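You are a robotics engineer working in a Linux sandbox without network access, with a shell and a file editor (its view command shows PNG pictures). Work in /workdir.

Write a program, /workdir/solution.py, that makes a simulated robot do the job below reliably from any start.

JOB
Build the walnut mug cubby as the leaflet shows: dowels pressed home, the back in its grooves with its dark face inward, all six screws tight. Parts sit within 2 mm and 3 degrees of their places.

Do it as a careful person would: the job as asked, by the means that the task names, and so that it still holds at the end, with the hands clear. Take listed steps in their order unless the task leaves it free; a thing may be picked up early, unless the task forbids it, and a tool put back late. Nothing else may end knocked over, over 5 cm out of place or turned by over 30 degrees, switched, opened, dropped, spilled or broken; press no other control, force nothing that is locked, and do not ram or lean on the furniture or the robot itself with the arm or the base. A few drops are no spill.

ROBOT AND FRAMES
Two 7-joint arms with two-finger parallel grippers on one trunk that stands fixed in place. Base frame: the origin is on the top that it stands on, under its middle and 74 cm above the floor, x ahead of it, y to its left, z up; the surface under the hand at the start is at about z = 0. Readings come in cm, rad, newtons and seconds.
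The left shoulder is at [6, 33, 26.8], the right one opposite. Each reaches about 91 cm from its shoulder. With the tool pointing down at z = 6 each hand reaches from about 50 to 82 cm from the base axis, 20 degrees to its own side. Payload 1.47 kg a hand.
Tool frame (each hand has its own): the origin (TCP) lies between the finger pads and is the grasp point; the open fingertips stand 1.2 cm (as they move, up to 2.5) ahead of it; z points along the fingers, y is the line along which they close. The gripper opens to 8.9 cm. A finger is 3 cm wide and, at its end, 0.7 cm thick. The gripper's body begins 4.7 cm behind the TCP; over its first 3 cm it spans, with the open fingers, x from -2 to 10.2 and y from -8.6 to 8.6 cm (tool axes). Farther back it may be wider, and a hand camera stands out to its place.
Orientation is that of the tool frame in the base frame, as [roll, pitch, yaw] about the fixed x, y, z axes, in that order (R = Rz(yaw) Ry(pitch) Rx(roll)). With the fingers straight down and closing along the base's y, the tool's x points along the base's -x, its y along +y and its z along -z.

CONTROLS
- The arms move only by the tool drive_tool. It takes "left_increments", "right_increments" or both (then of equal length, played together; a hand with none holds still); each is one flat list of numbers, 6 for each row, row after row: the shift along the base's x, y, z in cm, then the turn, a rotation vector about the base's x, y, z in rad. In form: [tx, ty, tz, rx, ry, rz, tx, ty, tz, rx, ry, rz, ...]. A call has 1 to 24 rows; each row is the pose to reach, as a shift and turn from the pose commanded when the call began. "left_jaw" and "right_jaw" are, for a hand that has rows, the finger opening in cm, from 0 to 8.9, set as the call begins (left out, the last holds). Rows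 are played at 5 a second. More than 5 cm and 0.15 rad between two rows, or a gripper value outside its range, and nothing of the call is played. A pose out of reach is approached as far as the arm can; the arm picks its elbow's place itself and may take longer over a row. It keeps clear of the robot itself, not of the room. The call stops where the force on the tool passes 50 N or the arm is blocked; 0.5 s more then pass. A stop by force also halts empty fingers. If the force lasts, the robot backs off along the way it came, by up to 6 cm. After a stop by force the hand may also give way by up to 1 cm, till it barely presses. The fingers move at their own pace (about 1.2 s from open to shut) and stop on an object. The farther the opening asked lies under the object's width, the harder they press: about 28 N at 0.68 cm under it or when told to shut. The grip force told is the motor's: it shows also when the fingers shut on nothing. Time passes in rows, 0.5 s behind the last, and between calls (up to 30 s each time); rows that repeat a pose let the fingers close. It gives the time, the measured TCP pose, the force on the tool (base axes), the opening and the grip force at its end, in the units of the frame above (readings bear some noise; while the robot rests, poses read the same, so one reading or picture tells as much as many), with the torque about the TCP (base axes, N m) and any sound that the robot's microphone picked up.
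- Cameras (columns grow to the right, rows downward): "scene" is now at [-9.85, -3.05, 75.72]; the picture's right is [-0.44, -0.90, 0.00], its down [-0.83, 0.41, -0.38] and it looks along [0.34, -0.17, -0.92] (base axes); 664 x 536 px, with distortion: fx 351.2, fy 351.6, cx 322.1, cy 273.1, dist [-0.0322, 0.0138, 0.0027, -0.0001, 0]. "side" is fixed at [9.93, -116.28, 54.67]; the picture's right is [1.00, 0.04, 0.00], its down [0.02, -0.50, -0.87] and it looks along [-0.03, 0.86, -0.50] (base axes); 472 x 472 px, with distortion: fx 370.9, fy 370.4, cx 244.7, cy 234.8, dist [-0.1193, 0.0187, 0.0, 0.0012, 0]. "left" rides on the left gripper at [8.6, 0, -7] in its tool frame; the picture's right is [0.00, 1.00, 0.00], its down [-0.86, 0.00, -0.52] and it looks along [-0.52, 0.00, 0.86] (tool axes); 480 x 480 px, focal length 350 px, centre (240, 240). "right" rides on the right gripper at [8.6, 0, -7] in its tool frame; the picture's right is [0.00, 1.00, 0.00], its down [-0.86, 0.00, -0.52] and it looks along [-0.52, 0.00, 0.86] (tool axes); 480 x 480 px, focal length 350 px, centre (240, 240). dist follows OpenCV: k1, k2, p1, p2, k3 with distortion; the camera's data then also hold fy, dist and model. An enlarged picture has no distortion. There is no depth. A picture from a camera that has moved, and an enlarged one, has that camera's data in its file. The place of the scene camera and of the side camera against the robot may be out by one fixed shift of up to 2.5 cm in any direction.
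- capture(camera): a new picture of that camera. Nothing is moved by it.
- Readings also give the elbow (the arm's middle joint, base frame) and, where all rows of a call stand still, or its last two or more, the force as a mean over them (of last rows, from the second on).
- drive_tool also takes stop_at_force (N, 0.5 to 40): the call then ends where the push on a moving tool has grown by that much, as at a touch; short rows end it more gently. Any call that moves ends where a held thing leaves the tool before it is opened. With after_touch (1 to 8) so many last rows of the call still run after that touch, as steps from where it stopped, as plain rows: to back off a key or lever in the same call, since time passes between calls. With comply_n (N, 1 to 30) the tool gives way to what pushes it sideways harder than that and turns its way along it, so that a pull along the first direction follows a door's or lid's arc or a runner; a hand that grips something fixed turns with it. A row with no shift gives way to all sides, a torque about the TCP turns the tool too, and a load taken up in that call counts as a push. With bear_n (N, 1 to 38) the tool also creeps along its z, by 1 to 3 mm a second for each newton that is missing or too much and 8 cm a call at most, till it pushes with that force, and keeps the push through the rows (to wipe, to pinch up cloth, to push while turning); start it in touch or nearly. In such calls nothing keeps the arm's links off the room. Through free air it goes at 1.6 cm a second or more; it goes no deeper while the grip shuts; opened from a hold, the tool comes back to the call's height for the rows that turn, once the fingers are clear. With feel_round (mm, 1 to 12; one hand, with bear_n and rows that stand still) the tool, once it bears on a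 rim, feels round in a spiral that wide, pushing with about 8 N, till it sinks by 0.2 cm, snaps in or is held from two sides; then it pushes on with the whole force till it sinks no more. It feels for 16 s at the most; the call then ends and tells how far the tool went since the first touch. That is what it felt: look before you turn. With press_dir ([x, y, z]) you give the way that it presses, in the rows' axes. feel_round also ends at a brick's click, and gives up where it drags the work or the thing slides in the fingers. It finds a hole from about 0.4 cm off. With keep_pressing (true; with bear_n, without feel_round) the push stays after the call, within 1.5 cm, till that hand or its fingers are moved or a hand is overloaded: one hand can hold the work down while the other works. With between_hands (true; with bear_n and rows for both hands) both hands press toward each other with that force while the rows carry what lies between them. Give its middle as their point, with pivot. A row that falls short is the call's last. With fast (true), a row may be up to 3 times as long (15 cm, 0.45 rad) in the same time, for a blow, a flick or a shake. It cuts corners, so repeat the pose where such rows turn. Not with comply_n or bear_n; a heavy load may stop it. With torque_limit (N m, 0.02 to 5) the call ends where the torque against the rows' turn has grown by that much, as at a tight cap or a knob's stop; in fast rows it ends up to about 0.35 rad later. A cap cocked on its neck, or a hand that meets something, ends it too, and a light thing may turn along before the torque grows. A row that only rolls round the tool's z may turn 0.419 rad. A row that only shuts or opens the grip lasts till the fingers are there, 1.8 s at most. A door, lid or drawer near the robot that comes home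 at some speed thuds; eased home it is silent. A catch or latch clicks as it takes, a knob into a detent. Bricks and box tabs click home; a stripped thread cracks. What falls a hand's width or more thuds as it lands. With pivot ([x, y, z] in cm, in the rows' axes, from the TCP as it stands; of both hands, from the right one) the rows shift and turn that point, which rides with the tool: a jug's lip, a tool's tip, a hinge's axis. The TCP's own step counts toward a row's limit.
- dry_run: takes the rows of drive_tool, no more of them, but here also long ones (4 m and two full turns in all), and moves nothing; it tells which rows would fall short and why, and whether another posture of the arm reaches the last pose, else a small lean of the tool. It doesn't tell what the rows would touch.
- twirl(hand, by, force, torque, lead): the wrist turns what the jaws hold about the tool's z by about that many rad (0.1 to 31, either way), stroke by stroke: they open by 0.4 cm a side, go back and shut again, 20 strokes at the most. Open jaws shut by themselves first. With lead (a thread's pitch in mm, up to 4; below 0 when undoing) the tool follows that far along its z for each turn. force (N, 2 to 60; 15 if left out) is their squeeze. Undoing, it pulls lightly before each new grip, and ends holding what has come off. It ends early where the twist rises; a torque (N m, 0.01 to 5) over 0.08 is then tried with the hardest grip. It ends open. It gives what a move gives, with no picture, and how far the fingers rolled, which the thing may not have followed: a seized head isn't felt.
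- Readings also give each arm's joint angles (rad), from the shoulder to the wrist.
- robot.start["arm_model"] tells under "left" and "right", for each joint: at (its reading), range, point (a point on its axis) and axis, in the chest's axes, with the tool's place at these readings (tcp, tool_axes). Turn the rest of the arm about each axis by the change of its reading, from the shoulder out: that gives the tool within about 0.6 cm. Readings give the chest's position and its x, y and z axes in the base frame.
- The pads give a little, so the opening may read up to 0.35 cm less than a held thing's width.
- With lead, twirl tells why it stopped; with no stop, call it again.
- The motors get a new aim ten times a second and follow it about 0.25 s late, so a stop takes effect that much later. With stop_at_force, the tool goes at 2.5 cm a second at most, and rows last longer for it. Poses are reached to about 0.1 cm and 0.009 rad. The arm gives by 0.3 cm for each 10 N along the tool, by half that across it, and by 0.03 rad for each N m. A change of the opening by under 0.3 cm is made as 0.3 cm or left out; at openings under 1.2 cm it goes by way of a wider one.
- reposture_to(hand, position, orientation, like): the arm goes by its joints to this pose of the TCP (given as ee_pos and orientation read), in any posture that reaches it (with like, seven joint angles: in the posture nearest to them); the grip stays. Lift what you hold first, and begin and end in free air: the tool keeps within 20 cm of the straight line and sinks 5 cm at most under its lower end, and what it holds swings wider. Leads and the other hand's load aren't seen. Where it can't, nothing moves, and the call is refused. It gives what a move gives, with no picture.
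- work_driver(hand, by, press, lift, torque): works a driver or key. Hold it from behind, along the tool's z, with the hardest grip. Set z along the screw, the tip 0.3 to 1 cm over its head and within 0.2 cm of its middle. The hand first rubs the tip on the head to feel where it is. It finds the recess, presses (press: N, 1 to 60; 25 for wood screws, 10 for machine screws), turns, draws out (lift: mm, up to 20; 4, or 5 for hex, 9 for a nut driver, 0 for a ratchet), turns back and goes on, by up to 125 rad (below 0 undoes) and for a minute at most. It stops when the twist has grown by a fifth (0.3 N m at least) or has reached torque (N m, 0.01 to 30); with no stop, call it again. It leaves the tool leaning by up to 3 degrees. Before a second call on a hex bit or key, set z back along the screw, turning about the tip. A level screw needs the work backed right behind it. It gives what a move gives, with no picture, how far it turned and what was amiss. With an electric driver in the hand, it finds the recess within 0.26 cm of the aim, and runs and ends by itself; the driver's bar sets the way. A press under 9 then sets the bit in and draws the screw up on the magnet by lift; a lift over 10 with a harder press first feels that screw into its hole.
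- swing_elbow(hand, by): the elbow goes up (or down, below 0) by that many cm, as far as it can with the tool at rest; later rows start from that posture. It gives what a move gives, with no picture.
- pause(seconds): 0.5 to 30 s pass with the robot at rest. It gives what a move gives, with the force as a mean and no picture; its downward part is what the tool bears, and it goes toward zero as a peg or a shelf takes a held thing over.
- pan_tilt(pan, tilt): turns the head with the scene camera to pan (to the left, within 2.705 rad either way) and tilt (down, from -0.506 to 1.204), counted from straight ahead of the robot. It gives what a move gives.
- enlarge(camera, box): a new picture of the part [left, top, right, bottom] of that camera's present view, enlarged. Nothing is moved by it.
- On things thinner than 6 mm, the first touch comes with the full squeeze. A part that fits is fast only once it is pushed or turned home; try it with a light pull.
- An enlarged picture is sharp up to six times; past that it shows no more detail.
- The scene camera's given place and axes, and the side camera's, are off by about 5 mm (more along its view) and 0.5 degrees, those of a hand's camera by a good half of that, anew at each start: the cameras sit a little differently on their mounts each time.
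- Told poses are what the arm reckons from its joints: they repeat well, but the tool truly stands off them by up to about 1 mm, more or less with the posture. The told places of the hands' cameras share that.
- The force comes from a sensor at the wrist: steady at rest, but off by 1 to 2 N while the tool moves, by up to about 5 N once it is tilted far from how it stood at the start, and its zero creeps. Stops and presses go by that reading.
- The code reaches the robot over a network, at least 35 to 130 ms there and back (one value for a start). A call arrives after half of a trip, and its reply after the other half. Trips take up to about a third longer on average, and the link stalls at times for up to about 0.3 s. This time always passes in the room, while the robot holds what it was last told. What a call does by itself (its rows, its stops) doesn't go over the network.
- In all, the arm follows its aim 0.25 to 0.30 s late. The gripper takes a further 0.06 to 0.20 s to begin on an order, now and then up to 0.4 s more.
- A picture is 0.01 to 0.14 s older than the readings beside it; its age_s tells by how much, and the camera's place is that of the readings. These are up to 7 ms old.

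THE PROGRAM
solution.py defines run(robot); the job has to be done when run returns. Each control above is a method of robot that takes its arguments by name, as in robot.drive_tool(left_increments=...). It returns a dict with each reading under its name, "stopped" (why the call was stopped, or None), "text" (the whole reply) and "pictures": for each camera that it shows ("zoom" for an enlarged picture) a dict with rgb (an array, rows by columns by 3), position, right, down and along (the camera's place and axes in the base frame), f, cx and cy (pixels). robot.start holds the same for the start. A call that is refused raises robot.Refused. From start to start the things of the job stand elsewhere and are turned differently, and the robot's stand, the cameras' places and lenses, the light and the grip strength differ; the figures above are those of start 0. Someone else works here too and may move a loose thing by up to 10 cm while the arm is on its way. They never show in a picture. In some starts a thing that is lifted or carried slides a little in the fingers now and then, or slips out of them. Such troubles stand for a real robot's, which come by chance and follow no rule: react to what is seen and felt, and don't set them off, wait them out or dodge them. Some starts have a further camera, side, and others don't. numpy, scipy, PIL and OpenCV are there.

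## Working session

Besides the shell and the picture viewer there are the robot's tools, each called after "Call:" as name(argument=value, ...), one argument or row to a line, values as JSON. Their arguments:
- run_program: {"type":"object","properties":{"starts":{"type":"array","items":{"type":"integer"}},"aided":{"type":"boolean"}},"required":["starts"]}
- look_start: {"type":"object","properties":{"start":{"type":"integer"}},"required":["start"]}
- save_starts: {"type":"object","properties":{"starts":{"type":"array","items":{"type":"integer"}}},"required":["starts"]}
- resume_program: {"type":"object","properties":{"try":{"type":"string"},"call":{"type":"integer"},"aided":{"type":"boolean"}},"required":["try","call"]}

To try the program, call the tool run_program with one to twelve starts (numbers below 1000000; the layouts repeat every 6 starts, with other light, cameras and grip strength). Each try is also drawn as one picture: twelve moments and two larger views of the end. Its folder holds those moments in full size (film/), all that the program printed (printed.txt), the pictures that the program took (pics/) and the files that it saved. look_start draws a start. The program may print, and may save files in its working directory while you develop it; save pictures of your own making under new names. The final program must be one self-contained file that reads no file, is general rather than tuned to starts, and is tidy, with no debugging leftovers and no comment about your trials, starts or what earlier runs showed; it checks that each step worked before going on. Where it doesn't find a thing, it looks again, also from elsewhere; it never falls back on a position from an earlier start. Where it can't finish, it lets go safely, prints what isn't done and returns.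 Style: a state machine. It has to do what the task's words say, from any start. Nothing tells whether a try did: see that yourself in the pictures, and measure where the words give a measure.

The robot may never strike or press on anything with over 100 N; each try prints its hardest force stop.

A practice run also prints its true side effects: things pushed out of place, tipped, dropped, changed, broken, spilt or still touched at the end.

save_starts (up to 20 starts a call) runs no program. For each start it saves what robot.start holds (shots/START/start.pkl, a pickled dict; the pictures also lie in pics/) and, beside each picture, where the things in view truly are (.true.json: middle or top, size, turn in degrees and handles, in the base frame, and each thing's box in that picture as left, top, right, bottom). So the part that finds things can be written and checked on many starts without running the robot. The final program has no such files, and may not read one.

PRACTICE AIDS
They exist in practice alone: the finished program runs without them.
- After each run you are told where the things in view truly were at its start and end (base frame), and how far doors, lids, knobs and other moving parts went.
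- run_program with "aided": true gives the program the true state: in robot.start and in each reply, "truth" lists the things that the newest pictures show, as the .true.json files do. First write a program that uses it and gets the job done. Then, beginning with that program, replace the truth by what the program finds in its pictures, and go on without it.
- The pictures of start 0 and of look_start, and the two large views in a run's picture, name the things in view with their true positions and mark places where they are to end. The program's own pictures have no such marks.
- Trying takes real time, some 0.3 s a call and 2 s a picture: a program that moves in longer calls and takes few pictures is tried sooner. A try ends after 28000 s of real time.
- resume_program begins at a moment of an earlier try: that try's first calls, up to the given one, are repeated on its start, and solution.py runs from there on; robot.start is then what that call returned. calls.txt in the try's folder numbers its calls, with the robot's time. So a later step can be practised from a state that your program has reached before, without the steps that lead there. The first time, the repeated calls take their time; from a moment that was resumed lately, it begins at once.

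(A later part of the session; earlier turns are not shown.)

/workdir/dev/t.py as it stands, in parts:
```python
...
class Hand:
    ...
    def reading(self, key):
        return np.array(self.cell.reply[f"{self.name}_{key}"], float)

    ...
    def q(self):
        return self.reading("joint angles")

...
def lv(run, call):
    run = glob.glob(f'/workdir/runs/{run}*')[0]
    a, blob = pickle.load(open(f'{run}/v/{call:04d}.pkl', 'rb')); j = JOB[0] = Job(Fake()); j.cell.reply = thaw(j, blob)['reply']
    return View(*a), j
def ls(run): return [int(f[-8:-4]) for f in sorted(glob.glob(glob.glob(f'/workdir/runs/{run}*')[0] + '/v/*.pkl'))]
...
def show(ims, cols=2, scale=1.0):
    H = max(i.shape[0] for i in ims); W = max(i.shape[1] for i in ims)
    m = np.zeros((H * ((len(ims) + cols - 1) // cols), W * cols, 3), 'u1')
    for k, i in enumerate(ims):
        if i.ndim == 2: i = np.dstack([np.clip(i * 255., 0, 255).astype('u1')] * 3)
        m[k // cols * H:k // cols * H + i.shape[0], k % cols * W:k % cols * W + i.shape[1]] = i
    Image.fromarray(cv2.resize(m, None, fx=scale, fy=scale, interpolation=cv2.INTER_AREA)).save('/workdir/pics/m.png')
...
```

```bash
cd /workdir/dev; cat b_vision.py; cat xp.py mk.sh brief.sh off.py
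```

```text
# ---------------------------------------------------------------- seeing

class View:
    """A picture of a hand's camera, with the camera's pose and the tool's. Colours count from the table's."""

    def __init__(self, picture, camera_error, table_colour, opening):
        axes = nearest_rotation(np.c_[picture["right"], picture["down"], picture["along"]])
        self.picture, self.told = picture, pose(picture["position"], axes)
        self.T, self.tool = self.told @ camera_error, self.told @ inverse(MOUNT)
        self.f, self.centre = picture["f"], np.array([picture["cx"], picture["cy"]], float)
        self.rgb = cv2.GaussianBlur(np.asarray(picture["rgb"], np.float32), (0, 0), 0.8)
        self.size = np.array(self.rgb.shape[1::-1])
        colour = self.rgb / table_colour * np.mean(table_colour) + 12
        self.grey = colour.mean(2)
        self.red, self.yellow = np.moveaxis(np.log(colour[..., :2] / colour[..., 1:]), 2, 0)
        self.unwooden = 2.5 * (colour[..., 1] - colour[..., 0])
        reach = TIP - 1.3 * (opening / WIDE_OPEN) ** 2
        self.fingers = [(self.tool @ pose((0, s * (opening / 2 + 0.8), reach - 4)), (1.8, 0.95, 4.2)) for s in (-1, 1)]

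    def pixels(self, in_camera):
        return self.centre + self.f * in_camera[..., :2] / np.maximum(in_camera[..., 2:], 0.1)

    def project(self, points):
        return self.pixels(apply(inverse(self.T), points))

    def inside(self, pixels, border=3):
        return ((pixels > border) & (pixels < self.size - 1 - border)).all(-1)

    def at_height(self, pixels, z):
        rays = np.concatenate([(pixels - self.centre) / self.f, np.ones(np.shape(pixels)[:-1] + (1,))], -1)
        rays = rays @ self.T[:3, :3].T
        return self.T[:3, 3] + rays * ((z - self.T[2, 3]) / np.minimum(rays[..., 2], -1e-3))[..., None]

    def meets(self, points, boxes):
        """How far before each point, in cm, the line of sight through it first meets one of the boxes."""
        before = np.full(len(points), -np.inf)
        for T, half in boxes:
            eye = apply(inverse(T), self.T[:3, 3])
            ray = apply(inverse(T), points) - eye + 1e-9
            a, b = (np.negative(half) - eye) / ray, (np.array(half) - eye) / ray
            enter, leave = np.minimum(a, b).max(-1), np.maximum(a, b).min(-1)
            hit = (enter < leave) & (leave > 0)
            before = np.maximum(before, np.where(hit, (1 - enter) * np.linalg.norm(ray, axis=-1), -np.inf))
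        return before

    def sees(self, points, boxes=()):
        """Which points lie in the picture and are hidden neither by the fingers nor by these boxes."""
        return self.inside(self.project(points)) & (self.meets(points, [*self.fingers, *boxes]) < 0.25)


def table_colour(views):
    """The commonest colour in the middle of the table."""
    points = np.mgrid[0:60, -36:36, 0:1].reshape(3, -1).T.astype(float)
    colours = np.concatenate([view.rgb[tuple(view.project(points[view.sees(points)]).astype(int).T[::-1])]
                              for view in views])
    colours = np.log(colours + 1)
    middle = np.median(colours, 0)
    for spread in (0.3, 0.15, 0.08):
        off = colours - middle
        middle = colours[np.abs(off - 0.7 * off.mean(1, keepdims=True)).max(1) < spread].mean(0)
    return np.exp(middle)


def corners(T, half):
    return apply(T, np.mgrid[-1:2:2, -1:2:2, -1:2:2].reshape(3, -1).T * half)


def is_wood(view):
    return view.red > 0.1


def is_pale_wood(view):
    return (view.red > 0.08) & (view.yellow > 0.08) & (view.grey > 0.4 * np.percentile(view.grey, 70))


def is_yellow(view):
    return view.yellow > 0.65


def is_not_table(view):
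    tint = np.hypot(cv2.blur(view.red, (5, 5)), cv2.blur(view.yellow, (5, 5)))
    return ndimage.binary_closing(tint > 0.035, np.ones((3, 3)), 4, border_value=1)


# For each thing: its colour, the bounds of x and y, the turns and the spacing to try, and the least score to accept.
SEARCH = {"rack": (is_wood, (10, -90), (50, 90), range(-36, 37, 12), 5.0, 0.65),
          "cubby": (is_wood, (10, -70), (50, 70), (-30, 0, 30), 4.0, 0.7),
          "driver": (is_yellow, (0, -95), (60, 95), (0,), 2.5, 0.35),
          "block": (is_wood, (0, -95), (60, 95), range(-60, 91, 30), 2.5, 0.55),
          "stand": (is_pale_wood, (-3, -95), (50, 95), range(-60, 91, 30), 2.5, 0.6),
          "leaflet": (is_not_table, (38, -60), (72, 60), (-20, 0, 20), 6.0, 0.3)}


class Silhouettes:
    """Finds where on the table a thing stands by laying its shape over the patches of its colour."""

    SHRINK = 3

    def __init__(self, views, colour, solids, hiders=()):
        self.views, self.solids = views, [np.array(solid, float) for solid in solids]
        self.middle = np.concatenate(self.solids).mean(0)
        self.masks = [cv2.resize(colour(view).astype(np.float32), tuple(view.size // self.SHRINK),
                                 interpolation=cv2.INTER_AREA) for view in views]
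        self.clear = [1 - self.draw(view, [corners(*box) for box in (*view.fingers, *hiders)]) for view in views]

    def draw(self, view, solids):
        canvas = np.zeros(view.size[::-1] // self.SHRINK, np.uint8)
        for solid in solids:
            outline = cv2.convexHull(np.clip((view.project(solid) / self.SHRINK - 0.5) * 8, -3e4, 3e4).astype(np.int32))
            cv2.fillConvexPoly(canvas, outline, 1, shift=3)
        return canvas

    def score(self, place):
        """The share of the colour inside the shape, less its share in a band around it."""
        T, sums = flat(*place), np.zeros(4)
        solids = [apply(T, solid) for solid in self.solids]
        for view, mask, clear in zip(self.views, self.masks, self.clear):
            if view.inside(view.project(apply(T, self.middle)), -0.25 * view.size[0]):
                shape = self.draw(view, solids)
                band = (cv2.dilate(shape, np.ones((7, 7))) - shape) & clear
                shape &= clear
                sums += [cv2.mean(mask, shape)[0] * shape.sum(), shape.sum(), cv2.mean(mask, band)[0] * band.sum(), band.sum()]
        return sums[0] / (sums[1] + 15) - (sums[2] + 10) / (sums[3] + 20)

    def find(self, low, high, yaws, spacing):
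        """The best pose with x and y between these bounds, and its score."""
        grid = np.mgrid[low[0]:high[0]:spacing, low[1]:high[1]:spacing, 0:1].reshape(3, -1).T
        probes = grid + (0, 0, self.middle[2])
        hits, misses = np.zeros((2, len(grid)))
        for view, mask in zip(self.views, self.masks):
            seen = view.sees(probes)
            on = sample(cv2.dilate(mask, np.ones((3, 3))), view.project(probes) / self.SHRINK) > 0.5
            hits, misses = hits + (seen & on), misses + (seen & ~on)
        places = [(x, y, yaw) for x, y, _ in grid[hits > 2 * misses] for yaw in yaws]
        if not places:
            return None, 0.0
        best = [self.climb(np.array(place), spacing / 2) for place in sorted(places, key=self.score)[-3:]]
        score, place = max(best, key=lambda found: found[0])
        return flat(*place), score

    def climb(self, place, step):
        score, size = self.score(place), np.linalg.norm(np.ptp(np.concatenate(self.solids), axis=0)[:2]) / 2
        while step > 0.15:
            tries = place + step * np.mgrid[-1:2, -1:2, -1:2].reshape(3, -1).T * (1, 1, 1 / size)
            scores = [self.score(p) for p in tries]
            if max(scores) > score:
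                score, place = max(scores), tries[int(np.argmax(scores))]
            else:
                step /= 2
        return score, place


def sample(image, pixels):
    return ndimage.map_coordinates(image, [pixels[..., 1] - 0.5, pixels[..., 0] - 0.5], order=1, mode="nearest")


RING = 16


def box_outline(T, half, eye, rounding, spacing=0.4):
    """Rows (point, direction, way out) along the rounded edges of a box that bound it as seen from the eye."""
    facing, core = apply(inverse(T), eye), np.array(half) - rounding
    rows = [np.zeros((0, 3, 3))]
    for axis in range(3):
        a, b = (axis + 1) % 3, (axis + 2) % 3
        reach = max(core[axis] - 0.18, 0)
        for sa, sb in ((1, 1), (1, -1), (-1, 1), (-1, -1)):
            first, second = sa * facing[a] > core[a], sb * facing[b] > core[b]
            if first != second:
                edge = np.zeros((max(int(2 * reach / spacing) + 1, 8 * (reach > 0)), 3, 3))
                edge[:, 0, axis], edge[:, 1, axis] = np.linspace(-reach, reach, len(edge)), 1
                edge[:, 0, a], edge[:, 0, b] = sa * core[a], sb * core[b]
                out = unit(np.cross(edge[0, 1], edge[0, 0] - facing))
                edge[:, 2] = out * np.sign(sa * out[a] + sb * out[b])
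                edge[:, 0] += rounding * edge[:, 2]
                rows.append(edge)
    rows = np.concatenate(rows) @ T[:3, :3].T
    rows[:, 0] += T[:3, 3]
    return rows


def ring_outline(centres, radius):
    """The same for level circles."""
    angles = np.linspace(0, 2 * np.pi, RING, endpoint=False)
    out = np.c_[np.cos(angles), np.sin(angles), 0 * angles]
    rows = [np.stack([c + radius * out, np.cross(Z, out), out], 1) for c in np.reshape(centres, (-1, 3))]
    return np.concatenate([np.zeros((0, 3, 3)), *rows])


class Sighting:
    """The edges of one rigid thing in one view: the outline of its boxes, or else its round spots.

    `place` gives the thing's pose from the numbers that are sought. The image is lower inside the edges."""

    def __init__(self, view, place, boxes=(), hiders=(), rings=None, image=None, camera=None, rounding=0.12):
        self.view, self.place, self.boxes, self.hiders, self.rings = view, place, boxes, hiders, rings
        self.image = image if image is not None else view.unwooden if rings is None else view.grey
        self.camera = camera or (lambda numbers: view.T)
        self.rounding = rounding

    def in_camera(self, numbers, points):
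        return apply(inverse(self.camera(numbers)) @ self.place(numbers), points)

    def visible(self, T):
        """The edge rows that are in sight; of an outline, those that have no other box right beside them."""
        view, solids = self.view, [*self.hiders, *((T @ B, half) for B, half in self.boxes)]
        if self.rings is not None:
            seen = view.sees(apply(T, self.rings[:, 0]), solids)
            return self.rings[np.repeat(seen.reshape(-1, RING).all(1), RING)]
        eye = apply(inverse(T), view.T[:3, 3])
        rows = np.concatenate([box_outline(B, half, eye, self.rounding) for B, half in self.boxes])
        free = [np.isinf(view.meets(apply(T, rows[:, 0] + (gap + 0.42 * self.rounding) * rows[:, 2]), solids))
                for gap in (0.03, 0.25)]
        return rows[view.sees(apply(T, rows[:, 0]), self.hiders) & free[0] & free[1]]

    def search(self, numbers, reach):
        """Looks for each edge point within `reach` cm across the edge."""
        view, rows = self.view, self.visible(self.place(numbers))
        reach = reach if self.rings is None else min(reach, 0.5)
        points = self.in_camera(numbers, rows[:, 0])
        pixels = view.pixels(points)
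        along, out = (view.pixels(self.in_camera(numbers, rows[:, 0] + 0.05 * rows[:, k])) - pixels for k in (1, 2))
        along /= np.linalg.norm(along, axis=1, keepdims=True) + 1e-9
        normal = along[:, ::-1] * (1, -1)
        normal *= np.sign((normal * out).sum(1))[:, None]
        scale = points[:, 2] / view.f
        span = int(np.clip(reach / np.median(scale), 2, 70)) + 2 if len(rows) else 2
        offsets = np.arange(-span, span + 1)
        grid = pixels[:, None] + offsets[:, None] * normal[:, None]
        profile = np.mean([sample(self.image, grid + s * along[:, None]) for s in (-1.5, 0, 1.5)], 0)
        rise = ndimage.gaussian_filter1d(profile, 0.8, axis=1, order=1, mode="nearest") * view.inside(grid, 1)
        peaks = (rise[:, 1:-1] >= rise[:, :-2]) & (rise[:, 1:-1] > rise[:, 2:])
        best = 1 + np.argmax(peaks * rise[:, 1:-1] * (1 - 0.4 * np.abs(offsets[1:-1]) / span), 1)
        before, top, after = (rise[np.arange(len(rows)), best + k] for k in (-1, 0, 1))
        found = (top > 2) & (top >= np.maximum(before, after)) & (top > before + after - top)
        offset = offsets[best] + 0.5 * (before - after) / np.minimum(before - 2 * top + after, -1e-9)
        if self.rings is not None and len(rows):
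            swell = np.median((offset * scale).reshape(-1, 2, RING // 2).mean(1), 1)
            offset -= np.repeat(np.clip(swell, -0.08, 0.08), RING) / scale
        self.expected, self.points = len(rows), rows[found, 0]
        self.normal, self.scale = normal[found], scale[found]
        self.target = (pixels + offset[:, None] * normal)[found]
        inner, outer = (sample(view.red, self.target + k * self.normal) for k in (-2, 0.5))
        shaded = (outer > 0.5 * inner) & (self.rings is None)  # more wood lies beyond: a narrow face in the shade
        self.trust = np.where(shaded & (shaded.sum() < 0.6 * len(shaded)), 0.15, 1)

    def misfit(self, numbers):
        """How far, in cm, each edge point that was found lies from the model; the last number is the blur's share."""
        pixels = self.view.pixels(self.in_camera(numbers, self.points))
        blur = numbers[-1] * (self.rings is None)
        return (((pixels - self.target) * self.normal).sum(1) - blur) * self.scale

    def support(self, numbers, tolerance=0.05):
        close = np.abs(self.misfit(numbers)) < np.maximum(tolerance, 0.8 * self.scale)
        return close.sum() / max(self.expected, 1)


class Fit:
    """The numbers that lay the models of some sightings best onto their pictures."""

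    def __init__(self, sightings, spread, reach):
        spread = np.r_[spread, 0.3]
        numbers = np.zeros(len(spread))
        for reach in [*np.geomspace(reach, 0.15, int(np.log(reach / 0.15) / 0.5) + 2), 0.15]:
            for sighting in sightings:
                sighting.search(numbers, reach)
            for _ in range(4):
                misfit = self.misfit(sightings, numbers)
                noise = np.maximum(reach / 5, 0.5 * np.concatenate([s.scale for s in sightings]))
                weight = 0.5 * np.concatenate([s.trust for s in sightings]) / (noise * (1 + (misfit / noise) ** 2) ** 0.7)
                J = np.stack([self.misfit(sightings, numbers + 1e-3 * d) - misfit for d in np.diag(spread)], 1) * 1e3
                J *= weight[:, None]
                information = J.T @ J + np.eye(len(spread))
                numbers = numbers - spread * np.linalg.solve(information, J.T @ (weight * misfit) + numbers / spread)
        self.sightings, self.solution, self.numbers = sightings, numbers, numbers[:-1]
        self.doubt = (np.sqrt(np.diag(np.linalg.inv(information))) * spread)[:-1]
        self.supports = [s.support(numbers) for s in sightings]
        self.support = np.average(self.supports, weights=[s.expected + 1e-9 for s in sightings])

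    def share(self, tolerance):
        """The share of the edge points in sight that lie within this distance of the model."""
        for sighting in self.sightings:
            sighting.search(self.solution, 2 * tolerance)
        close = sum(s.support(self.solution, tolerance) * s.expected for s in self.sightings)
        return close / max(sum(s.expected for s in self.sightings), 20)

    @staticmethod
    def misfit(sightings, numbers):
        return np.concatenate([s.misfit(numbers) for s in sightings])


def dowel_slide(view, T):
    """How much lower than the pose T says the end of a held dowel is seen."""
    slide = np.arange(-0.8, 1.6, 0.02)
    end = np.outer(slide + DOWEL / 2 + 0.12, -Z)
    yellow = np.mean([sample(view.yellow, view.project(apply(T, end + y * Y))) for y in (-0.1, 0, 0.1)], 0)
    fall = -ndimage.gaussian_filter1d(yellow, 4, order=1, mode="nearest") / 0.02
    log("dowel slide", slide[np.argmax(fall)], fall.max())
    return slide[np.argmax(fall)] if fall.max() > 0.35 else 0.0


def bar_end(view):
    """The direction from the camera, as right and down over ahead, to the green end of the driver's bar."""
    rows, columns = np.nonzero(ndimage.binary_opening(view.red < -0.3, iterations=2))
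    if len(rows) < 20:
        raise Trouble("the driver isn't seen in the hand")
    middle = np.median(columns)
    return (np.array([middle + 0.5, rows[np.abs(columns - middle) < 0.008 * view.f].min(initial=FRAME)]) - view.centre) / view.f


def screw_hangs(view, tip):
    """Whether a steel shank, bluer than what lies beside it, is seen under the bit."""
    line = tip + np.outer(np.linspace(1.2, 2.9, 12), Z)
    across = np.array([sample(view.yellow, view.project(apply(view.tool, line + y * Y))) for y in (-0.6, -0.12, 0, 0.12, 0.6)])
    log("shank", np.median(across[[0, 4]].min(0) - across[1:4].min(0)))
    return np.median(across[[0, 4]].min(0) - across[1:4].min(0)) > 0.05


def spot_offset(view, point, radius, image):
    """How far from a point a round spot is seen, which is lower in the image than what is around it; or None."""
    rim = Sighting(view, lambda n: pose((*n[:2], 0)), rings=ring_outline(point, radius), image=image)
    fit = Fit([rim], (0.2, 0.2), 0.5)
    log("spot", fit.numbers, fit.support, rim.expected)
    return np.r_[fit.numbers, 0] if fit.support > 0.6 else None


def screw_head(view, point):
    return spot_offset(view, point, HEAD_RADIUS, 100 * view.red)


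def bit_point(view, distance):
    """The ray to the point of the driver's bit, which mirrors what lies behind it a little darker."""
    scale = view.f / distance
    across, down = np.meshgrid(*[np.arange(-int(0.55 * scale), int(0.55 * scale) + 1) / scale] * 2)
    depth = np.minimum((down + 0.045 - np.abs(across)) * 0.7, 0.27 - np.abs(across))
    inner, outer = (depth > 0) & (depth < 0.1), (depth < 0) & (depth > -0.1)
    contrast = cv2.filter2D(np.log(view.grey), -1, outer / outer.sum() - inner / inner.sum())
    rays = (np.moveaxis(np.mgrid[:view.size[1], :view.size[0]][::-1], 0, -1) + 0.5 - view.centre) / view.f
    contrast[np.abs(rays - bar_end(view) - BAR_TO_BIT).max(-1) > 0.45 / distance] = 0
    log("bit", contrast.max(), rays.reshape(-1, 2)[np.argmax(contrast)] - bar_end(view))
    if contrast.max() < 0.02:
        raise Trouble("the driver's bit isn't seen")
    return view.T[:3, :3] @ np.r_[rays.reshape(-1, 2)[np.argmax(contrast)], 1]

import pickle, time, os, traceback
from PIL import Image
np.set_printoptions(precision=3, suppress=True, linewidth=200)
CALLS = [0]; LOG = []; JOB = [None]
class Rob:
    def __init__(s, r): s.r = r; s.start = dict(r.start); s.start.setdefault('arm_model', MODEL); s.Refused = r.Refused
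    def __getattr__(s, n):
        def f(**k):
            try: r = getattr(s.r, n)(**k)
            except s.r.Refused as e:
                log('REFUSED', n, e); raise
            CALLS[0] += 1
            if r.get('sound') or r.get('heard'): log('SOUND', r.get('sound'), r.get('heard'))
            if r.get('stopped') and 'changed by as' not in r['stopped']: log('STOP', n, r['stopped'][:200], r['left_wrist_force'], r['right_wrist_force'])
            return r
        return f
def fmt(v):
    if isinstance(v, np.ndarray) and v.shape == (4, 4):
        if abs(v[2, 2] - 1) < 1e-9: return '(%.2f %.2f %.2f | %.2f)' % (*v[:3, 3], np.degrees(yaw_of(v)))
        return '(%.2f %.2f %.2f | %.2f %.2f %.2f)' % (*v[:3, 3], *np.degrees(turn_vector(v[:3, :3])))
    if isinstance(v, (float, np.floating)): return '%.3g' % v
    if isinstance(v, (list, tuple)) and v and isinstance(v[0], (float, np.floating)): return str(np.array(v))
    return str(v)
def log(*a):
    line = '[%d %.0f] ' % (CALLS[0], JOB[0].cell.reply.get('clock', 0) if JOB[0] else 0) + ' '.join(fmt(v) for v in a)
    with open('log.txt', 'a') as f: f.write(line + '\n')
def say(h, tag=''):
    r = h.cell.reply; n = h.name
    log(tag, 'p', h.T[:3, 3], 'F', r[n + '_wrist_force'], 'M', r[n + '_ft_torque'], 'open', r[n + '_opening'], r[n + '_grasp_force'], {k: str(v)[:300 if k != 'stopped' else 70] for k, v in r.items() if not k.startswith(('left', 'right', 'chest', 'head', 'text', 'truth', 'pictures', 'stopped in', 'stops so', 'clock')) and v})
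def shot(c, cam, name, at=None, size=None):
    r = c.call('capture', camera=cam); p = r['pictures'][cam]
    if at is not None:
        v = np.array(at) - p['position']; d = v @ p['along']
        u, w = p['cx'] + p['f'] * (v @ p['right']) / d, p['cy'] + p['f'] * (v @ p['down']) / d; s = size * p['f'] / d / 2
        H, W = p['rgb'].shape[:2]; s = min(s, min(H, W) / 2 - 1); u = np.clip(u, s, W - s); w = np.clip(w, s, H - s)
        r = c.call('enlarge', camera=cam, box=[int(u - s), int(w - s), int(u + s), int(w + s)]); p = r['pictures']['zoom']
    Image.fromarray(p['rgb']).save(name + '.png')
    return r
def tr(r, name, near=None, d=3):
    for t in r.get('truth', []):
        if name in t['name'] and (near is None or np.linalg.norm(np.array(t['centre']) - near) < d): log('   truth', t['name'], t['centre'], t.get('yaw'), t.get('tilt'), t.get('foot_top_z'))
_look = Hand.look
def _lk(s, *a, **k):
    v = _look(s, *a, **k); os.makedirs('v', exist_ok=True); v.call = CALLS[0]
    pickle.dump(((v.picture, s.camera_error, s.table_colour, s.opening), freeze(JOB[0])), open('v/%04d.pkl' % CALLS[0], 'wb')); return v
Hand.look = _lk
_sweep = Hand.sweep
def _sw(s, goal):
    r = _sweep(s, goal)
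    if not r: log('sweep', s.name, r, 'want', goal.round(2), 'got', s.q.round(2), s.cell.reply.get('stopped'))
    return r
Hand.sweep = _sw
def freeze(j):
    d = {k: v for k, v in j.__dict__.items() if k not in ('cell', 'main', 'far', 'survey', 'pending')}
    return pickle.dumps(dict(job=d, main=j.main.name, boxes=j.cell.boxes, calls=CALLS[0], reply={k: v for k, v in j.cell.reply.items() if k != 'pictures'},
        hands=[{k: v for k, v in h.__dict__.items() if k not in ('cell', 'arm')} for h in j.cell.hands]))
def thaw(j, blob):
    d = pickle.loads(blob); d['job'].pop('again', 0); j.__dict__.update(d['job']); j.cell.boxes = d['boxes']; j.cell.boxes['wall'] = WALL; CALLS[0] = d['calls']
    for h, v in zip(j.cell.hands, d['hands']): h.__dict__.update(v)
    j.main, j.far = j.cell.hands if d['main'] == 'left' else j.cell.hands[::-1]
    return d
def keep(j, name):
    log('KEEP', name); open('state_%s.pkl' % name, 'wb').write(freeze(j))
RESUME = [None]
_init = Job.__init__
def _ini(s, robot):
    JOB[0] = None; _init(s, Rob(robot)); JOB[0] = s
    if RESUME[0]:
        blob = open('/workdir/runs/' + RESUME[0][0], 'rb').read(); thaw(s, blob); s.visits.clear(); s.survey = getattr(s, RESUME[0][1])
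Job.__init__ = _ini
_enter = Job.enter
T0 = time.time()
def _en(s, state):
    log('STATE', state.__name__, s.part, s.hole, 'real %d' % (time.time() - T0))
    os.makedirs('s', exist_ok=True); open('s/%04d_%s.pkl' % (CALLS[0], state.__name__), 'wb').write(freeze(s))
    return _enter(s, state)
Job.enter = _en
#!/bin/bash
cd /workdir/dev; cat a_core.py kit.py b_vision.py c_table.py d_job.py model.py xp.py "$@" > /workdir/solution.py
#!/bin/bash
# brief.sh [run] : the notable lines of a try
cd /workdir/runs; d=$(ls -d ${1:-[0-9]}*|tail -1); echo $d
grep -E 'TROUBLE|REFUSED|STOP|SOUND|sweep|felt|search' $d/log.txt | grep -vE '^\[2[0-9] [0-9]*\] search|STOP work_driver' | cut -c1-${2:-200} | head -40
grep STATE $d/log.txt | tail -1; tail -4 $d/printed.txt | cut -c1-300

import glob, sys
class Fake:
    class Refused(Exception): pass
    def __init__(s, n=1): s.start = pickle.load(open(f'/workdir/shots/{n}/start.pkl', 'rb'))
def log(*a): print(' '.join(fmt(v) for v in a))
def lv(run, call):
    run = glob.glob(f'/workdir/runs/{run}*')[0]
    a, blob = pickle.load(open(f'{run}/v/{call:04d}.pkl', 'rb')); j = JOB[0] = Job(Fake()); j.cell.reply = thaw(j, blob)['reply']
    return View(*a), j
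def ls(run): return [int(f[-8:-4]) for f in sorted(glob.glob(glob.glob(f'/workdir/runs/{run}*')[0] + '/v/*.pkl'))]
def big(v, S=2): return cv2.resize(np.asarray(v.picture['rgb']), None, fx=S, fy=S, interpolation=cv2.INTER_CUBIC)
def draw(sightings, numbers, S=2):
    ims = {}
    for s in sightings:
        im = ims.setdefault(id(s.view), big(s.view, S))
        ok = np.abs(s.misfit(numbers)) < np.maximum(.05, .8 * s.scale)
        for p, o in zip(s.view.pixels(s.in_camera(numbers, s.points)), ok):
            cv2.circle(im, tuple(int(v) for v in p * S), 1, (0, 255, 0) if o else (255, 0, 0), -1)
    return list(ims.values())
def wire(im, v, boxes, S=2, col=(0, 255, 255)):
    for T, half in boxes:
        P = v.project(corners(T, half)) * S
        for i in range(8):
            for b in (1, 2, 4):
                if not i & b: cv2.line(im, tuple(int(x * 8 - 4) for x in P[i]), tuple(int(x * 8 - 4) for x in P[i | b]), col, 1, cv2.LINE_AA, 3)
    return im
def show(ims, cols=2, scale=1.0):
    H = max(i.shape[0] for i in ims); W = max(i.shape[1] for i in ims)
    m = np.zeros((H * ((len(ims) + cols - 1) // cols), W * cols, 3), 'u1')
    for k, i in enumerate(ims):
        if i.ndim == 2: i = np.dstack([np.clip(i * 255., 0, 255).astype('u1')] * 3)
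        m[k // cols * H:k // cols * H + i.shape[0], k % cols * W:k % cols * W + i.shape[1]] = i
    Image.fromarray(cv2.resize(m, None, fx=scale, fy=scale, interpolation=cv2.INTER_AREA)).save('/workdir/pics/m.png')
LAY = {0: dict(rack=(27,12.8,8.4), block=(31,-70,0), stand=(5.6,-68.9,-29), leaflet=(50.6,-36.3,7)),
 1: dict(rack=(27.3,68.3,5), block=(31,-10,0), stand=(9.95,-5.6,-5), leaflet=(58.1,22.5,-9)),
 2: dict(rack=(20,67,10), block=(31,-15,0), stand=(10.4,-15.2,37), leaflet=(51.7,23.5,9)),
 3: dict(rack=(28.4,66.5,9), block=(31,-10,0), stand=(12.1,.2,23), leaflet=(48.5,24.2,9)),
 4: dict(rack=(22.5,65.6,8), block=(31,-10,0), stand=(11.2,-6,-14), leaflet=(57.5,38.6,-3)),
 5: dict(rack=(25.6,68.7,17), block=(31,-10,0), stand=(14.2,-10.1,8), leaflet=(54.7,22.4,-16))}
def put(h, T=None, q=None):
    if q is None: q = h.rate([T])[0]
    T = h.arm.forward(q); r = h.cell.reply; n = h.name
    r[n + '_ee_pos'] = list(T[:3, 3]); r[n + '_orientation'] = to_angles(T); r[n + '_joint angles'] = list(q); h.aim = T
def layout(k, built=('bottom', 'left side', 'right side', 'divider', 'back')):
    j = JOB[0] = Job(Fake(k)); j.cell.reply = dict(j.cell.reply); L = LAY[k]
    j.main, j.far = j.cell.hands[::-1] if k == 0 else j.cell.hands
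    j.built = list(built); j.racked = [p for p in SLOT if p not in built]
    for t, (x, y, a) in L.items(): j.note(t, flat(x, y, rad(a)))
    j.note('driver', j.place['block'] @ pose((0, -4.2, 0)))
    j.note('cubby', j.building_site())
    for h in j.cell.hands:
        j.cell.reply[h.name + '_opening'] = 3.0
        q = h.arm.postures(aimed(h.base + (-12, 41 * h.side, 47), -Z, (-12, 41 * h.side, 0))); put(h, q=q[np.argmin(np.abs(q[:, 2]) + .1 * np.abs(q[:, 6]))])
    return j
def lst(run, name, k=0):
    f = sorted(glob.glob(glob.glob(f'/workdir/runs/{run}*')[0] + f'/s/*{name}*.pkl'))[k]
    j = JOB[0] = Job(Fake()); j.cell.reply = thaw(j, open(f, 'rb').read())['reply']; return j
```

```bash
cd /workdir/dev; ./brief.sh 063_start17 220; grep -n "STATE fetch_screw" ../runs/063_start17/log.txt | cut -c1-100; cat ../runs/063_start17/printed.txt | tail -30 | cut -c1-250
```

```text
063_start17
[33 44] search rack (25.31 68.28 0.00 | 16.39) 0.89
[33 44] search cubby (21.00 25.25 0.00 | -6.17) 0.922
[33 44] search driver (31.09 -13.75 0.00 | 0.00) 0.581
[33 44] search block (31.06 -9.72 0.00 | 0.00) 0.86
[33 44] search stand (14.19 -9.84 0.00 | 9.44) 0.762
[33 44] search leaflet (54.88 22.12 0.00 | -16.28) 0.922
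[62 97] search cubby (27.95 23.59 0.00 | 13.04) 0.933
[156 239] STOP drive_tool stopped in row 10 (left hand): it sank and bears again, or is held from two sides; the commanded pose is now the measured one [0.  0.  0.5] [0.3 0.  0.2]
[156 246] felt [0.201 0.151 1.25 ] stopped in row 10 (left hand): it sank and bears again, or is held from two sides; the commanded pose is now the measured one
[435 755] STOP drive_tool stopped in row 10 (left hand): it sank and bears again, or is held from two sides; the commanded pose is now the measured one [0.5 0.5 0.7] [-0.2  0.1  0.4]
[435 758] felt [ 0.021 -0.002  0.67 ] stopped in row 10 (left hand): it sank and bears again, or is held from two sides; the commanded pose is now the measured one
[782 1503] TROUBLE fetch_screw the left hand was stopped: out of reach None
[894 1976] TROUBLE fetch_screw the left hand was stopped: out of reach None
[914 2010] TROUBLE fetch_screw the screw isn't seen in the stand None
[929 2031] TROUBLE return_driver the driver doesn't go into its hole None
[940 2044] TROUBLE return_driver the driver doesn't go into its hole None
[955 2061] TROUBLE return_driver the driver doesn't go into its hole None
[969 2077] TROUBLE return_driver the driver doesn't go into its hole None
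[982 2092] TROUBLE return_driver the driver doesn't go into its hole None
[994 2107] TROUBLE return_driver the driver doesn't go into its hole None
[994 2107] STATE return_driver top [-4.8  0.  21.5] real 1465
return_driver: the driver doesn't go into its hole
While letting go: the driver doesn't go into its hole
While letting go: the left hand can't reach its place
Not done: 0 dowels, 2 screws, parts []
261:[745 1339] STATE fetch_screw top [-4.8 16.2 21.5] real 873
280:[771 1445] STATE fetch_screw top [ 3.5 16.2 21.5] real 958
287:[782 1503] STATE fetch_screw top [ 3.5 16.2 21.5] real 998
306:[816 1622] STATE fetch_screw top [ -4.8 -16.2  21.5] real 1096
317:[836 1746] STATE fetch_screw top [ -4.8 -16.2  21.5] real 1172
338:[863 1832] STATE fetch_screw top [  3.5 -16.2  21.5] real 1244
357:[885 1920] STATE fetch_screw top [-4.8  0.  21.5] real 1314
364:[894 1976] STATE fetch_screw top [-4.8  0.  21.5] real 1352
371:[914 2010] STATE fetch_screw top [-4.8  0.  21.5] real 1389
fetch_screw: the left hand was stopped: out of reach
fetch_screw: the left hand was stopped: out of reach
fetch_screw: the screw isn't seen in the stand
return_driver: the driver doesn't go into its hole
return_driver: the driver doesn't go into its hole
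return_driver: the driver doesn't go into its hole
return_driver: the driver doesn't go into its hole
return_driver: the driver doesn't go into its hole
return_driver: the driver doesn't go into its hole
While letting go: the driver doesn't go into its hole
While letting go: the left hand can't reach its place
Not done: 0 dowels, 2 screws, parts []
```

```bash
cd /workdir/dev; sed -n '255,400p' ../runs/063_start17/log.txt | cut -c1-210; ls ../runs/063_start17/ ../runs/063_start17/film
```

```text
[736 1324] driver [ 30.724 -14.187] [4.12  4.122] 0.231
[741 1333] STATE gauge_bit top [-4.8 16.2 21.5] real 870
[744 1338] bit at [ 0.    0.   18.76] bar [  2.025 -15.724]
[744 1338] bit 0.364 [-0.004 -0.073]
[744 1338] spot [-0.142  0.035] 0.812 16
[744 1338] tip [ 0.193  0.094 18.76 ] (-0.04 -4.30 0.00 | 0.59)
[745 1339] STATE fetch_screw top [-4.8 16.2 21.5] real 873
[749 1347] track stand [-0.05   0.063  0.131] share 1 [1.] doubt [0.026 0.033 0.004]
[751 1348] bit at [ 0.198  0.098 18.76 ] bar [  2.036 -15.737]
[751 1348] spot [0.108 0.015] 1 16
[751 1348] bit 0.282 [-0.004 -0.073]
[753 1391] worked None bit at [14.257 -2.551  5.699]
[756 1395] bit at [ 0.188  0.096 18.76 ] bar [  2.025 -15.724]
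[756 1395] shank 0.0974
[756 1395] picked -0.000507
[756 1395] STATE drive_screw top [-4.8 16.2 21.5] real 916
[763 1407] track cubby [ 0.084 -0.071  0.125] share 0.957 [0.975 0.797] doubt [0.017 0.014 0.001]
[765 1408] bit at [ 0.173  0.096 18.76 ] bar [  2.025 -15.68 ]
[765 1408] shank 0.163
[768 1410] STOP work_driver the driver has come to a stand: the screw is home, or wants a harder push [ 1.   0.6 -2.7] [-0.6 -0.5  0.8]
[768 1442] worked the driver has come to a stand: the screw is home, or wants a harder push bit at [20.414 40.346 21.379]
[769 1444] STATE check_screw top [-4.8 16.2 21.5] real 957
[771 1445] bit at [ 0.199  0.086 18.76 ] bar [  1.993 -15.754]
[771 1445] shank -0.00312
[771 1445] spot [-0.056  0.029] 1 16
[771 1445] STATE fetch_screw top [ 3.5 16.2 21.5] real 958
[777 1457] track stand [ 0.05   0.036 -0.076] share 0.99 [0.969] doubt [0.023 0.022 0.003]
[779 1458] bit at [ 0.191  0.079 18.76 ] bar [  1.972 -15.733]
[779 1458] spot [ 0.007 -0.027] 1 16
[779 1458] bit 0.199 [-0.004 -0.077]
[781 1502] worked None bit at [ 16.944 -17.504   5.478]
[782 1503] TROUBLE fetch_screw the left hand was stopped: out of reach None
[782 1503] STATE fetch_screw top [ 3.5 16.2 21.5] real 998
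[794 1520] track stand [-0.011 -0.029 -0.032] share 1 [1.] doubt [0.04  0.027 0.006]
[796 1521] bit at [ 0.204  0.08  18.76 ] bar [  1.972 -15.611]
[796 1521] spot [0.031 0.004] 1 16
[796 1521] bit 0.207 [-0.003 -0.076]
[798 1563] worked None bit at [ 16.175 -14.312   5.772]
[801 1567] bit at [ 0.213  0.113 18.76 ] bar [  2.025 -15.581]
[801 1567] shank 0.281
[801 1567] picked 0.0718
[801 1567] STATE drive_screw top [ 3.5 16.2 21.5] real 1045
[808 1579] track cubby [-0.079  0.052  0.018] share 0.802 [0.75  0.979] doubt [0.014 0.015 0.001]
[810 1581] bit at [ 0.209  0.102 18.76 ] bar [  1.992 -15.572]
[810 1581] shank 0.167
[813 1583] STOP work_driver the driver has come to a stand: the screw is home, or wants a harder push [ 1.2  0.4 -2.5] [-0.5 -0.2  0.8]
[813 1619] worked the driver has come to a stand: the screw is home, or wants a harder push bit at [28.72  41.423 21.329]
[814 1621] STATE check_screw top [ 3.5 16.2 21.5] real 1094
[816 1622] bit at [ 0.197  0.084 18.76 ] bar [  1.937 -15.536]
[816 1622] shank 0.00353
[816 1622] spot [ 0.045 -0.038] 1 16
[816 1622] STATE fetch_screw top [ -4.8 -16.2  21.5] real 1096
[822 1633] track stand [-0.011  0.    -0.078] share 0.923 [1.] doubt [0.02  0.5   0.003]
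[825 1637] track stand [-0.08  0.13 -0.01] share 1 [1.] doubt [0.025 0.027 0.004]
[828 1641] track stand [ 0.075  0.014 -0.036] share 1 [1.] doubt [0.02  0.075 0.003]
[830 1642] bit at [ 0.191  0.102 18.76 ] bar [  1.992 -15.52 ]
[830 1642] spot [ 0.036 -0.046] 1 16
[830 1642] bit 0.288 [-0.003 -0.076]
[833 1644] STOP work_driver nothing hangs on the bit [ 0.7  0.3 -2.8] [-0.4 -0.3  1. ]
[833 1743] worked nothing hangs on the bit bit at [15.063 -5.229  7.083]
[836 1746] bit at [ 0.207  0.113 18.397] bar [  2.025 -14.914]
[836 1746] shank 0.00799
[836 1746] STATE fetch_screw top [ -4.8 -16.2  21.5] real 1172
[839 1748] track stand [-0.15  -0.001  0.327] share 1 [1.] doubt [0.019 0.5   0.003]
[842 1752] track stand [-0.239 -0.312  0.301] share 1 [1.] doubt [0.024 0.028 0.004]
[845 1756] track stand [0.088 0.    0.031] share 1 [1.] doubt [0.016 0.5   0.003]
[847 1757] bit at [ 0.197  0.114 18.397] bar [  2.026 -14.886]
[847 1757] spot [-0.071 -0.121] 1 16
[847 1757] bit 0.189 [-0.006 -0.069]
[849 1786] worked None bit at [12.187 -9.209  6.178]
[852 1789] bit at [ 0.089  0.06  18.397] bar [  2.002 -14.864]
[852 1789] shank 0.268
[852 1789] picked 0.478
[852 1789] STATE drive_screw top [ -4.8 -16.2  21.5] real 1203
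[856 1794] track cubby [ 0.065  0.021 -0.058] share 0.901 [0.883 0.812] doubt [0.009 0.013 0.001]
[858 1796] bit at [-0.077  0.064 18.875] bar [  2.01  -14.849]
[858 1796] shank 0.112
[860 1797] STOP work_driver the driver has come to a stand: the screw is home, or wants a harder push [ 1.2  0.6 -2.9] [-0.3 -0.2  1. ]
[860 1829] worked the driver has come to a stand: the screw is home, or wants a harder push bit at [24.823  8.262 21.325]
[861 1831] STATE check_screw top [ -4.8 -16.2  21.5] real 1242
[863 1832] bit at [-0.086  0.053 18.875] bar [  1.978 -14.822]
[863 1832] shank -0.0249
[863 1832] spot [-0.061 -0.046] 1 16
[863 1832] STATE fetch_screw top [  3.5 -16.2  21.5] real 1244
[867 1838] track stand [-0.016  0.033 -0.021] share 1 [1.] doubt [0.027 0.032 0.005]
[869 1839] bit at [-0.101  0.072 18.875] bar [  2.036 -14.778]
[869 1839] spot [-0.072 -0.139] 1 16
[869 1839] bit 0.197 [-0.006 -0.07 ]
[871 1871] worked None bit at [ 12.628 -11.949   5.585]
[874 1874] bit at [-0.152  0.035 18.875] bar [  1.977 -14.771]
[874 1874] shank 0.273
[874 1874] picked -0.115
[874 1874] STATE drive_screw top [  3.5 -16.2  21.5] real 1272
[878 1880] track cubby [-0.118  0.016  0.069] share 0.803 [0.782 0.969] doubt [0.02  0.02  0.001]
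[880 1881] bit at [-0.147  0.038 18.875] bar [  1.988 -14.784]
[880 1881] shank 0.111
[882 1883] STOP work_driver the driver has come to a stand: the screw is home, or wants a harder push [ 1.2  0.1 -3. ] [-0.5 -0.1  1.1]
[882 1917] worked the driver has come to a stand: the screw is home, or wants a harder push bit at [33.065  9.353 21.255]
[883 1919] STATE check_screw top [  3.5 -16.2  21.5] real 1312
[885 1920] bit at [-0.207  0.019 18.875] bar [  1.931 -14.612]
[885 1920] shank 0.0175
[885 1920] spot [ 0.016 -0.059] 1 16
[885 1920] STATE fetch_screw top [-4.8  0.  21.5] real 1314
[889 1927] track stand [-0.101 -0.018  0.145] share 0.978 [0.944] doubt [0.024 0.022 0.003]
[891 1928] bit at [-0.208  0.003 18.875] bar [  1.882 -14.609]
[891 1928] spot [ 0.037 -0.039] 1 16
[891 1928] bit 0.187 [-0.005 -0.073]
[893 1976] worked None bit at [ 16.68  -17.611   4.945]
[894 1976] TROUBLE fetch_screw the left hand was stopped: out of reach None
[894 1976] STATE fetch_screw top [-4.8  0.  21.5] real 1352
[906 2000] track stand [0.17  0.002 0.783] share 0.972 [0.958] doubt [0.027 0.5   0.003]
[909 2004] track stand [0.12  0.566 0.944] share 0.879 [0.879] doubt [0.025 0.028 0.004]
[912 2008] track stand [ 0.053 -0.    -0.162] share 0.972 [0.972] doubt [0.025 0.5   0.003]
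[914 2010] bit at [-0.175 -0.309 21.969] bar [  0.891 -19.767]
[914 2010] spot [ 0.111 -0.141] 0.25 16
[914 2010] TROUBLE fetch_screw the screw isn't seen in the stand None
[914 2010] STATE fetch_screw top [-4.8  0.  21.5] real 1389
[914 2010] STATE return_driver top [-4.8  0.  21.5] real 1389
[918 2018] track block [-0.017 -0.043 -0.371] share 0.88 [0.88] doubt [0.018 0.021 0.003]
[920 2019] bit at [-0.158 -0.297 21.969] bar [  0.928 -19.816]
[924 2023] bit at [-0.17  -0.288 21.969] bar [  0.955 -19.78 ]
[924 2023] bit 0.0494 [-0.001 -0.065]
[924 2023] spot [0.01  0.008] 0.375 16
[926 2027] holstered [0.039 0.024 2.861] [ 1.   0.6 -1.9]
[929 2031] TROUBLE return_driver the driver doesn't go into its hole None
[929 2031] STATE return_driver top [-4.8  0.  21.5] real 1404
[932 2033] track block [-0.039 -0.025  0.054] share 0.892 [0.892] doubt [0.017 0.021 0.003]
[934 2034] bit at [ 0.114 -0.093 21.969] bar [  1.001 -19.784]
[937 2037] bit at [ 0.109 -0.097 21.969] bar [  0.989 -19.77 ]
[937 2037] bit 0.0543 [-0.    -0.061]
[937 2037] spot [0.05  0.007] 0.625 16
[939 2042] holstered [ 0.053 -0.007  2.861] [ 1.   0.5 -1.9]
[940 2044] TROUBLE return_driver the driver doesn't go into its hole None
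[940 2044] STATE return_driver top [-4.8  0.  21.5] real 1415
[944 2048] track block [ 0.021 -0.001  0.014] share 0.905 [0.905] doubt [0.017 0.022 0.003]
[946 2049] bit at [-0.018 -0.052 21.969] bar [  1.046 -19.77 ]
[950 2053] bit at [-0.034 -0.053 21.969] bar [  1.042 -19.727]
[950 2053] bit 0.05 [-0.001 -0.085]
[950 2053] spot [0.024 0.145] 0.438 16
[953 2058] holstered [0.026 0.015 2.841] [ 0.6  0.  -1.7]
[955 2061] TROUBLE return_driver the driver doesn't go into its hole None
[955 2061] STATE return_driver top [-4.8  0.  21.5] real 1429
[959 2065] track block [ 0.005  0.011 -0.033] share 0.873 [0.873] doubt [0.017 0.022 0.003]
[961 2066] bit at [ 0.265 -0.074 21.969] bar [  1.069 -19.724]
[965 2070] bit at [ 0.263 -0.067 21.969] bar [  1.09  -19.717]
[965 2070] bit 0.0561 [ 0.001 -0.06 ]
../runs/063_start17/:
calls.txt
film
film.png
log.txt
pics
printed.txt
s
solution.py
v

../runs/063_start17/film:
00_0s.png
01_61s.png
02_113s.png
03_186s.png
04_290s.png
05_450s.png
06_704s.png
07_869s.png
08_1076s.png
09_1326s.png
10_1743s.png
11_2139s.png
```

```bash
cd /workdir/dev; cat t.sh; cat > t2.py <<'E'
ims=[]
print([c for c in ls('063_start17') if c>820])
for c in (830,836,847,891,906,909,914,920,924):
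    v,j=lv('063_start17',c); im=cv2.resize(np.asarray(v.picture['rgb']),(480,480)); cv2.putText(im,str(c),(5,20),0,.7,(255,255,0),2); ims.append(im)
    print(c, j.main.opening, j.main.q.round(2), j.main.force, j.main.reading('ft_torque'))
show(ims,3)
E
./t.sh t2.py; sed -n '888,900p' ../runs/063_start17/calls.txt | cut -c1-300
```

```text
#!/bin/bash
cd /workdir/dev; cat a_core.py kit.py b_vision.py c_table.py d_job.py model.py xp.py off.py "${1:-t2.py}" > t.py; shift; python3 t.py "$@"
[822, 825, 828, 830, 836, 839, 842, 845, 847, 852, 856, 858, 863, 867, 869, 874, 878, 880, 885, 889, 891, 906, 909, 912, 914, 918, 920, 924, 932, 934, 937, 944, 946, 950, 959, 961, 965, 973, 975, 979, 986, 988, 991, 998, 1000, 1003]
830 4.2 [ 1.22 -0.28  0.12  2.23  0.03  1.19 -0.11] [ 1.   0.5 -2.6] [-0.06  0.13 -0.01]
836 4.2 [ 1.14 -0.3   0.18  2.14  0.05  1.3  -0.14] [ 1.1  0.5 -2.8] [-0.08  0.14 -0.01]
847 4.2 [ 1.1  -0.19  0.3   2.15  0.06  1.18 -0.04] [ 1.2  0.2 -2.7] [-0.02  0.14 -0.01]
891 4.2 [ 0.92  0.15  0.48  1.77 -0.07  1.24  0.77] [ 1.2  0.4 -2.9] [-0.05  0.14 -0.01]
906 4.24 [ 1.15 -0.26  0.18  2.21  0.05  1.2  -0.11] [ 1.   0.5 -3. ] [-0.06  0.12 -0.01]
909 4.24 [ 1.12  0.01  0.28  1.29 -0.    1.85  0.5 ] [ 1.   0.4 -3.2] [-0.04  0.12 -0.01]
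914 4.24 [ 1.17 -0.29  0.17  2.23  0.04  1.2  -0.09] [ 0.8  0.5 -3.3] [-0.05  0.09 -0.01]
920 4.24 [ 1.03  0.32  0.08  1.04 -0.03  1.78  1.11] [ 0.8  0.5 -3. ] [-0.05  0.08 -0.01]
924 4.24 [ 1.01  0.2   0.09  1.5  -0.02  1.44  1.1 ] [ 0.7  0.6 -3.2] [-0.07  0.08 -0.01]
888 1926.7 s pause
889 1926.8 s capture
890 1928.0 s pause
891 1928.1 s enlarge
892 1929.3 s drive_tool
893 1975.5 s work_driver
894 1976.3 s drive_tool
895 1988.4 s drive_tool
896 1989.5 s drive_tool
897 1990.7 s reposture_to
898 1991.9 s drive_tool
899 1992.7 s drive_tool
900 1993.9 s reposture_to
```

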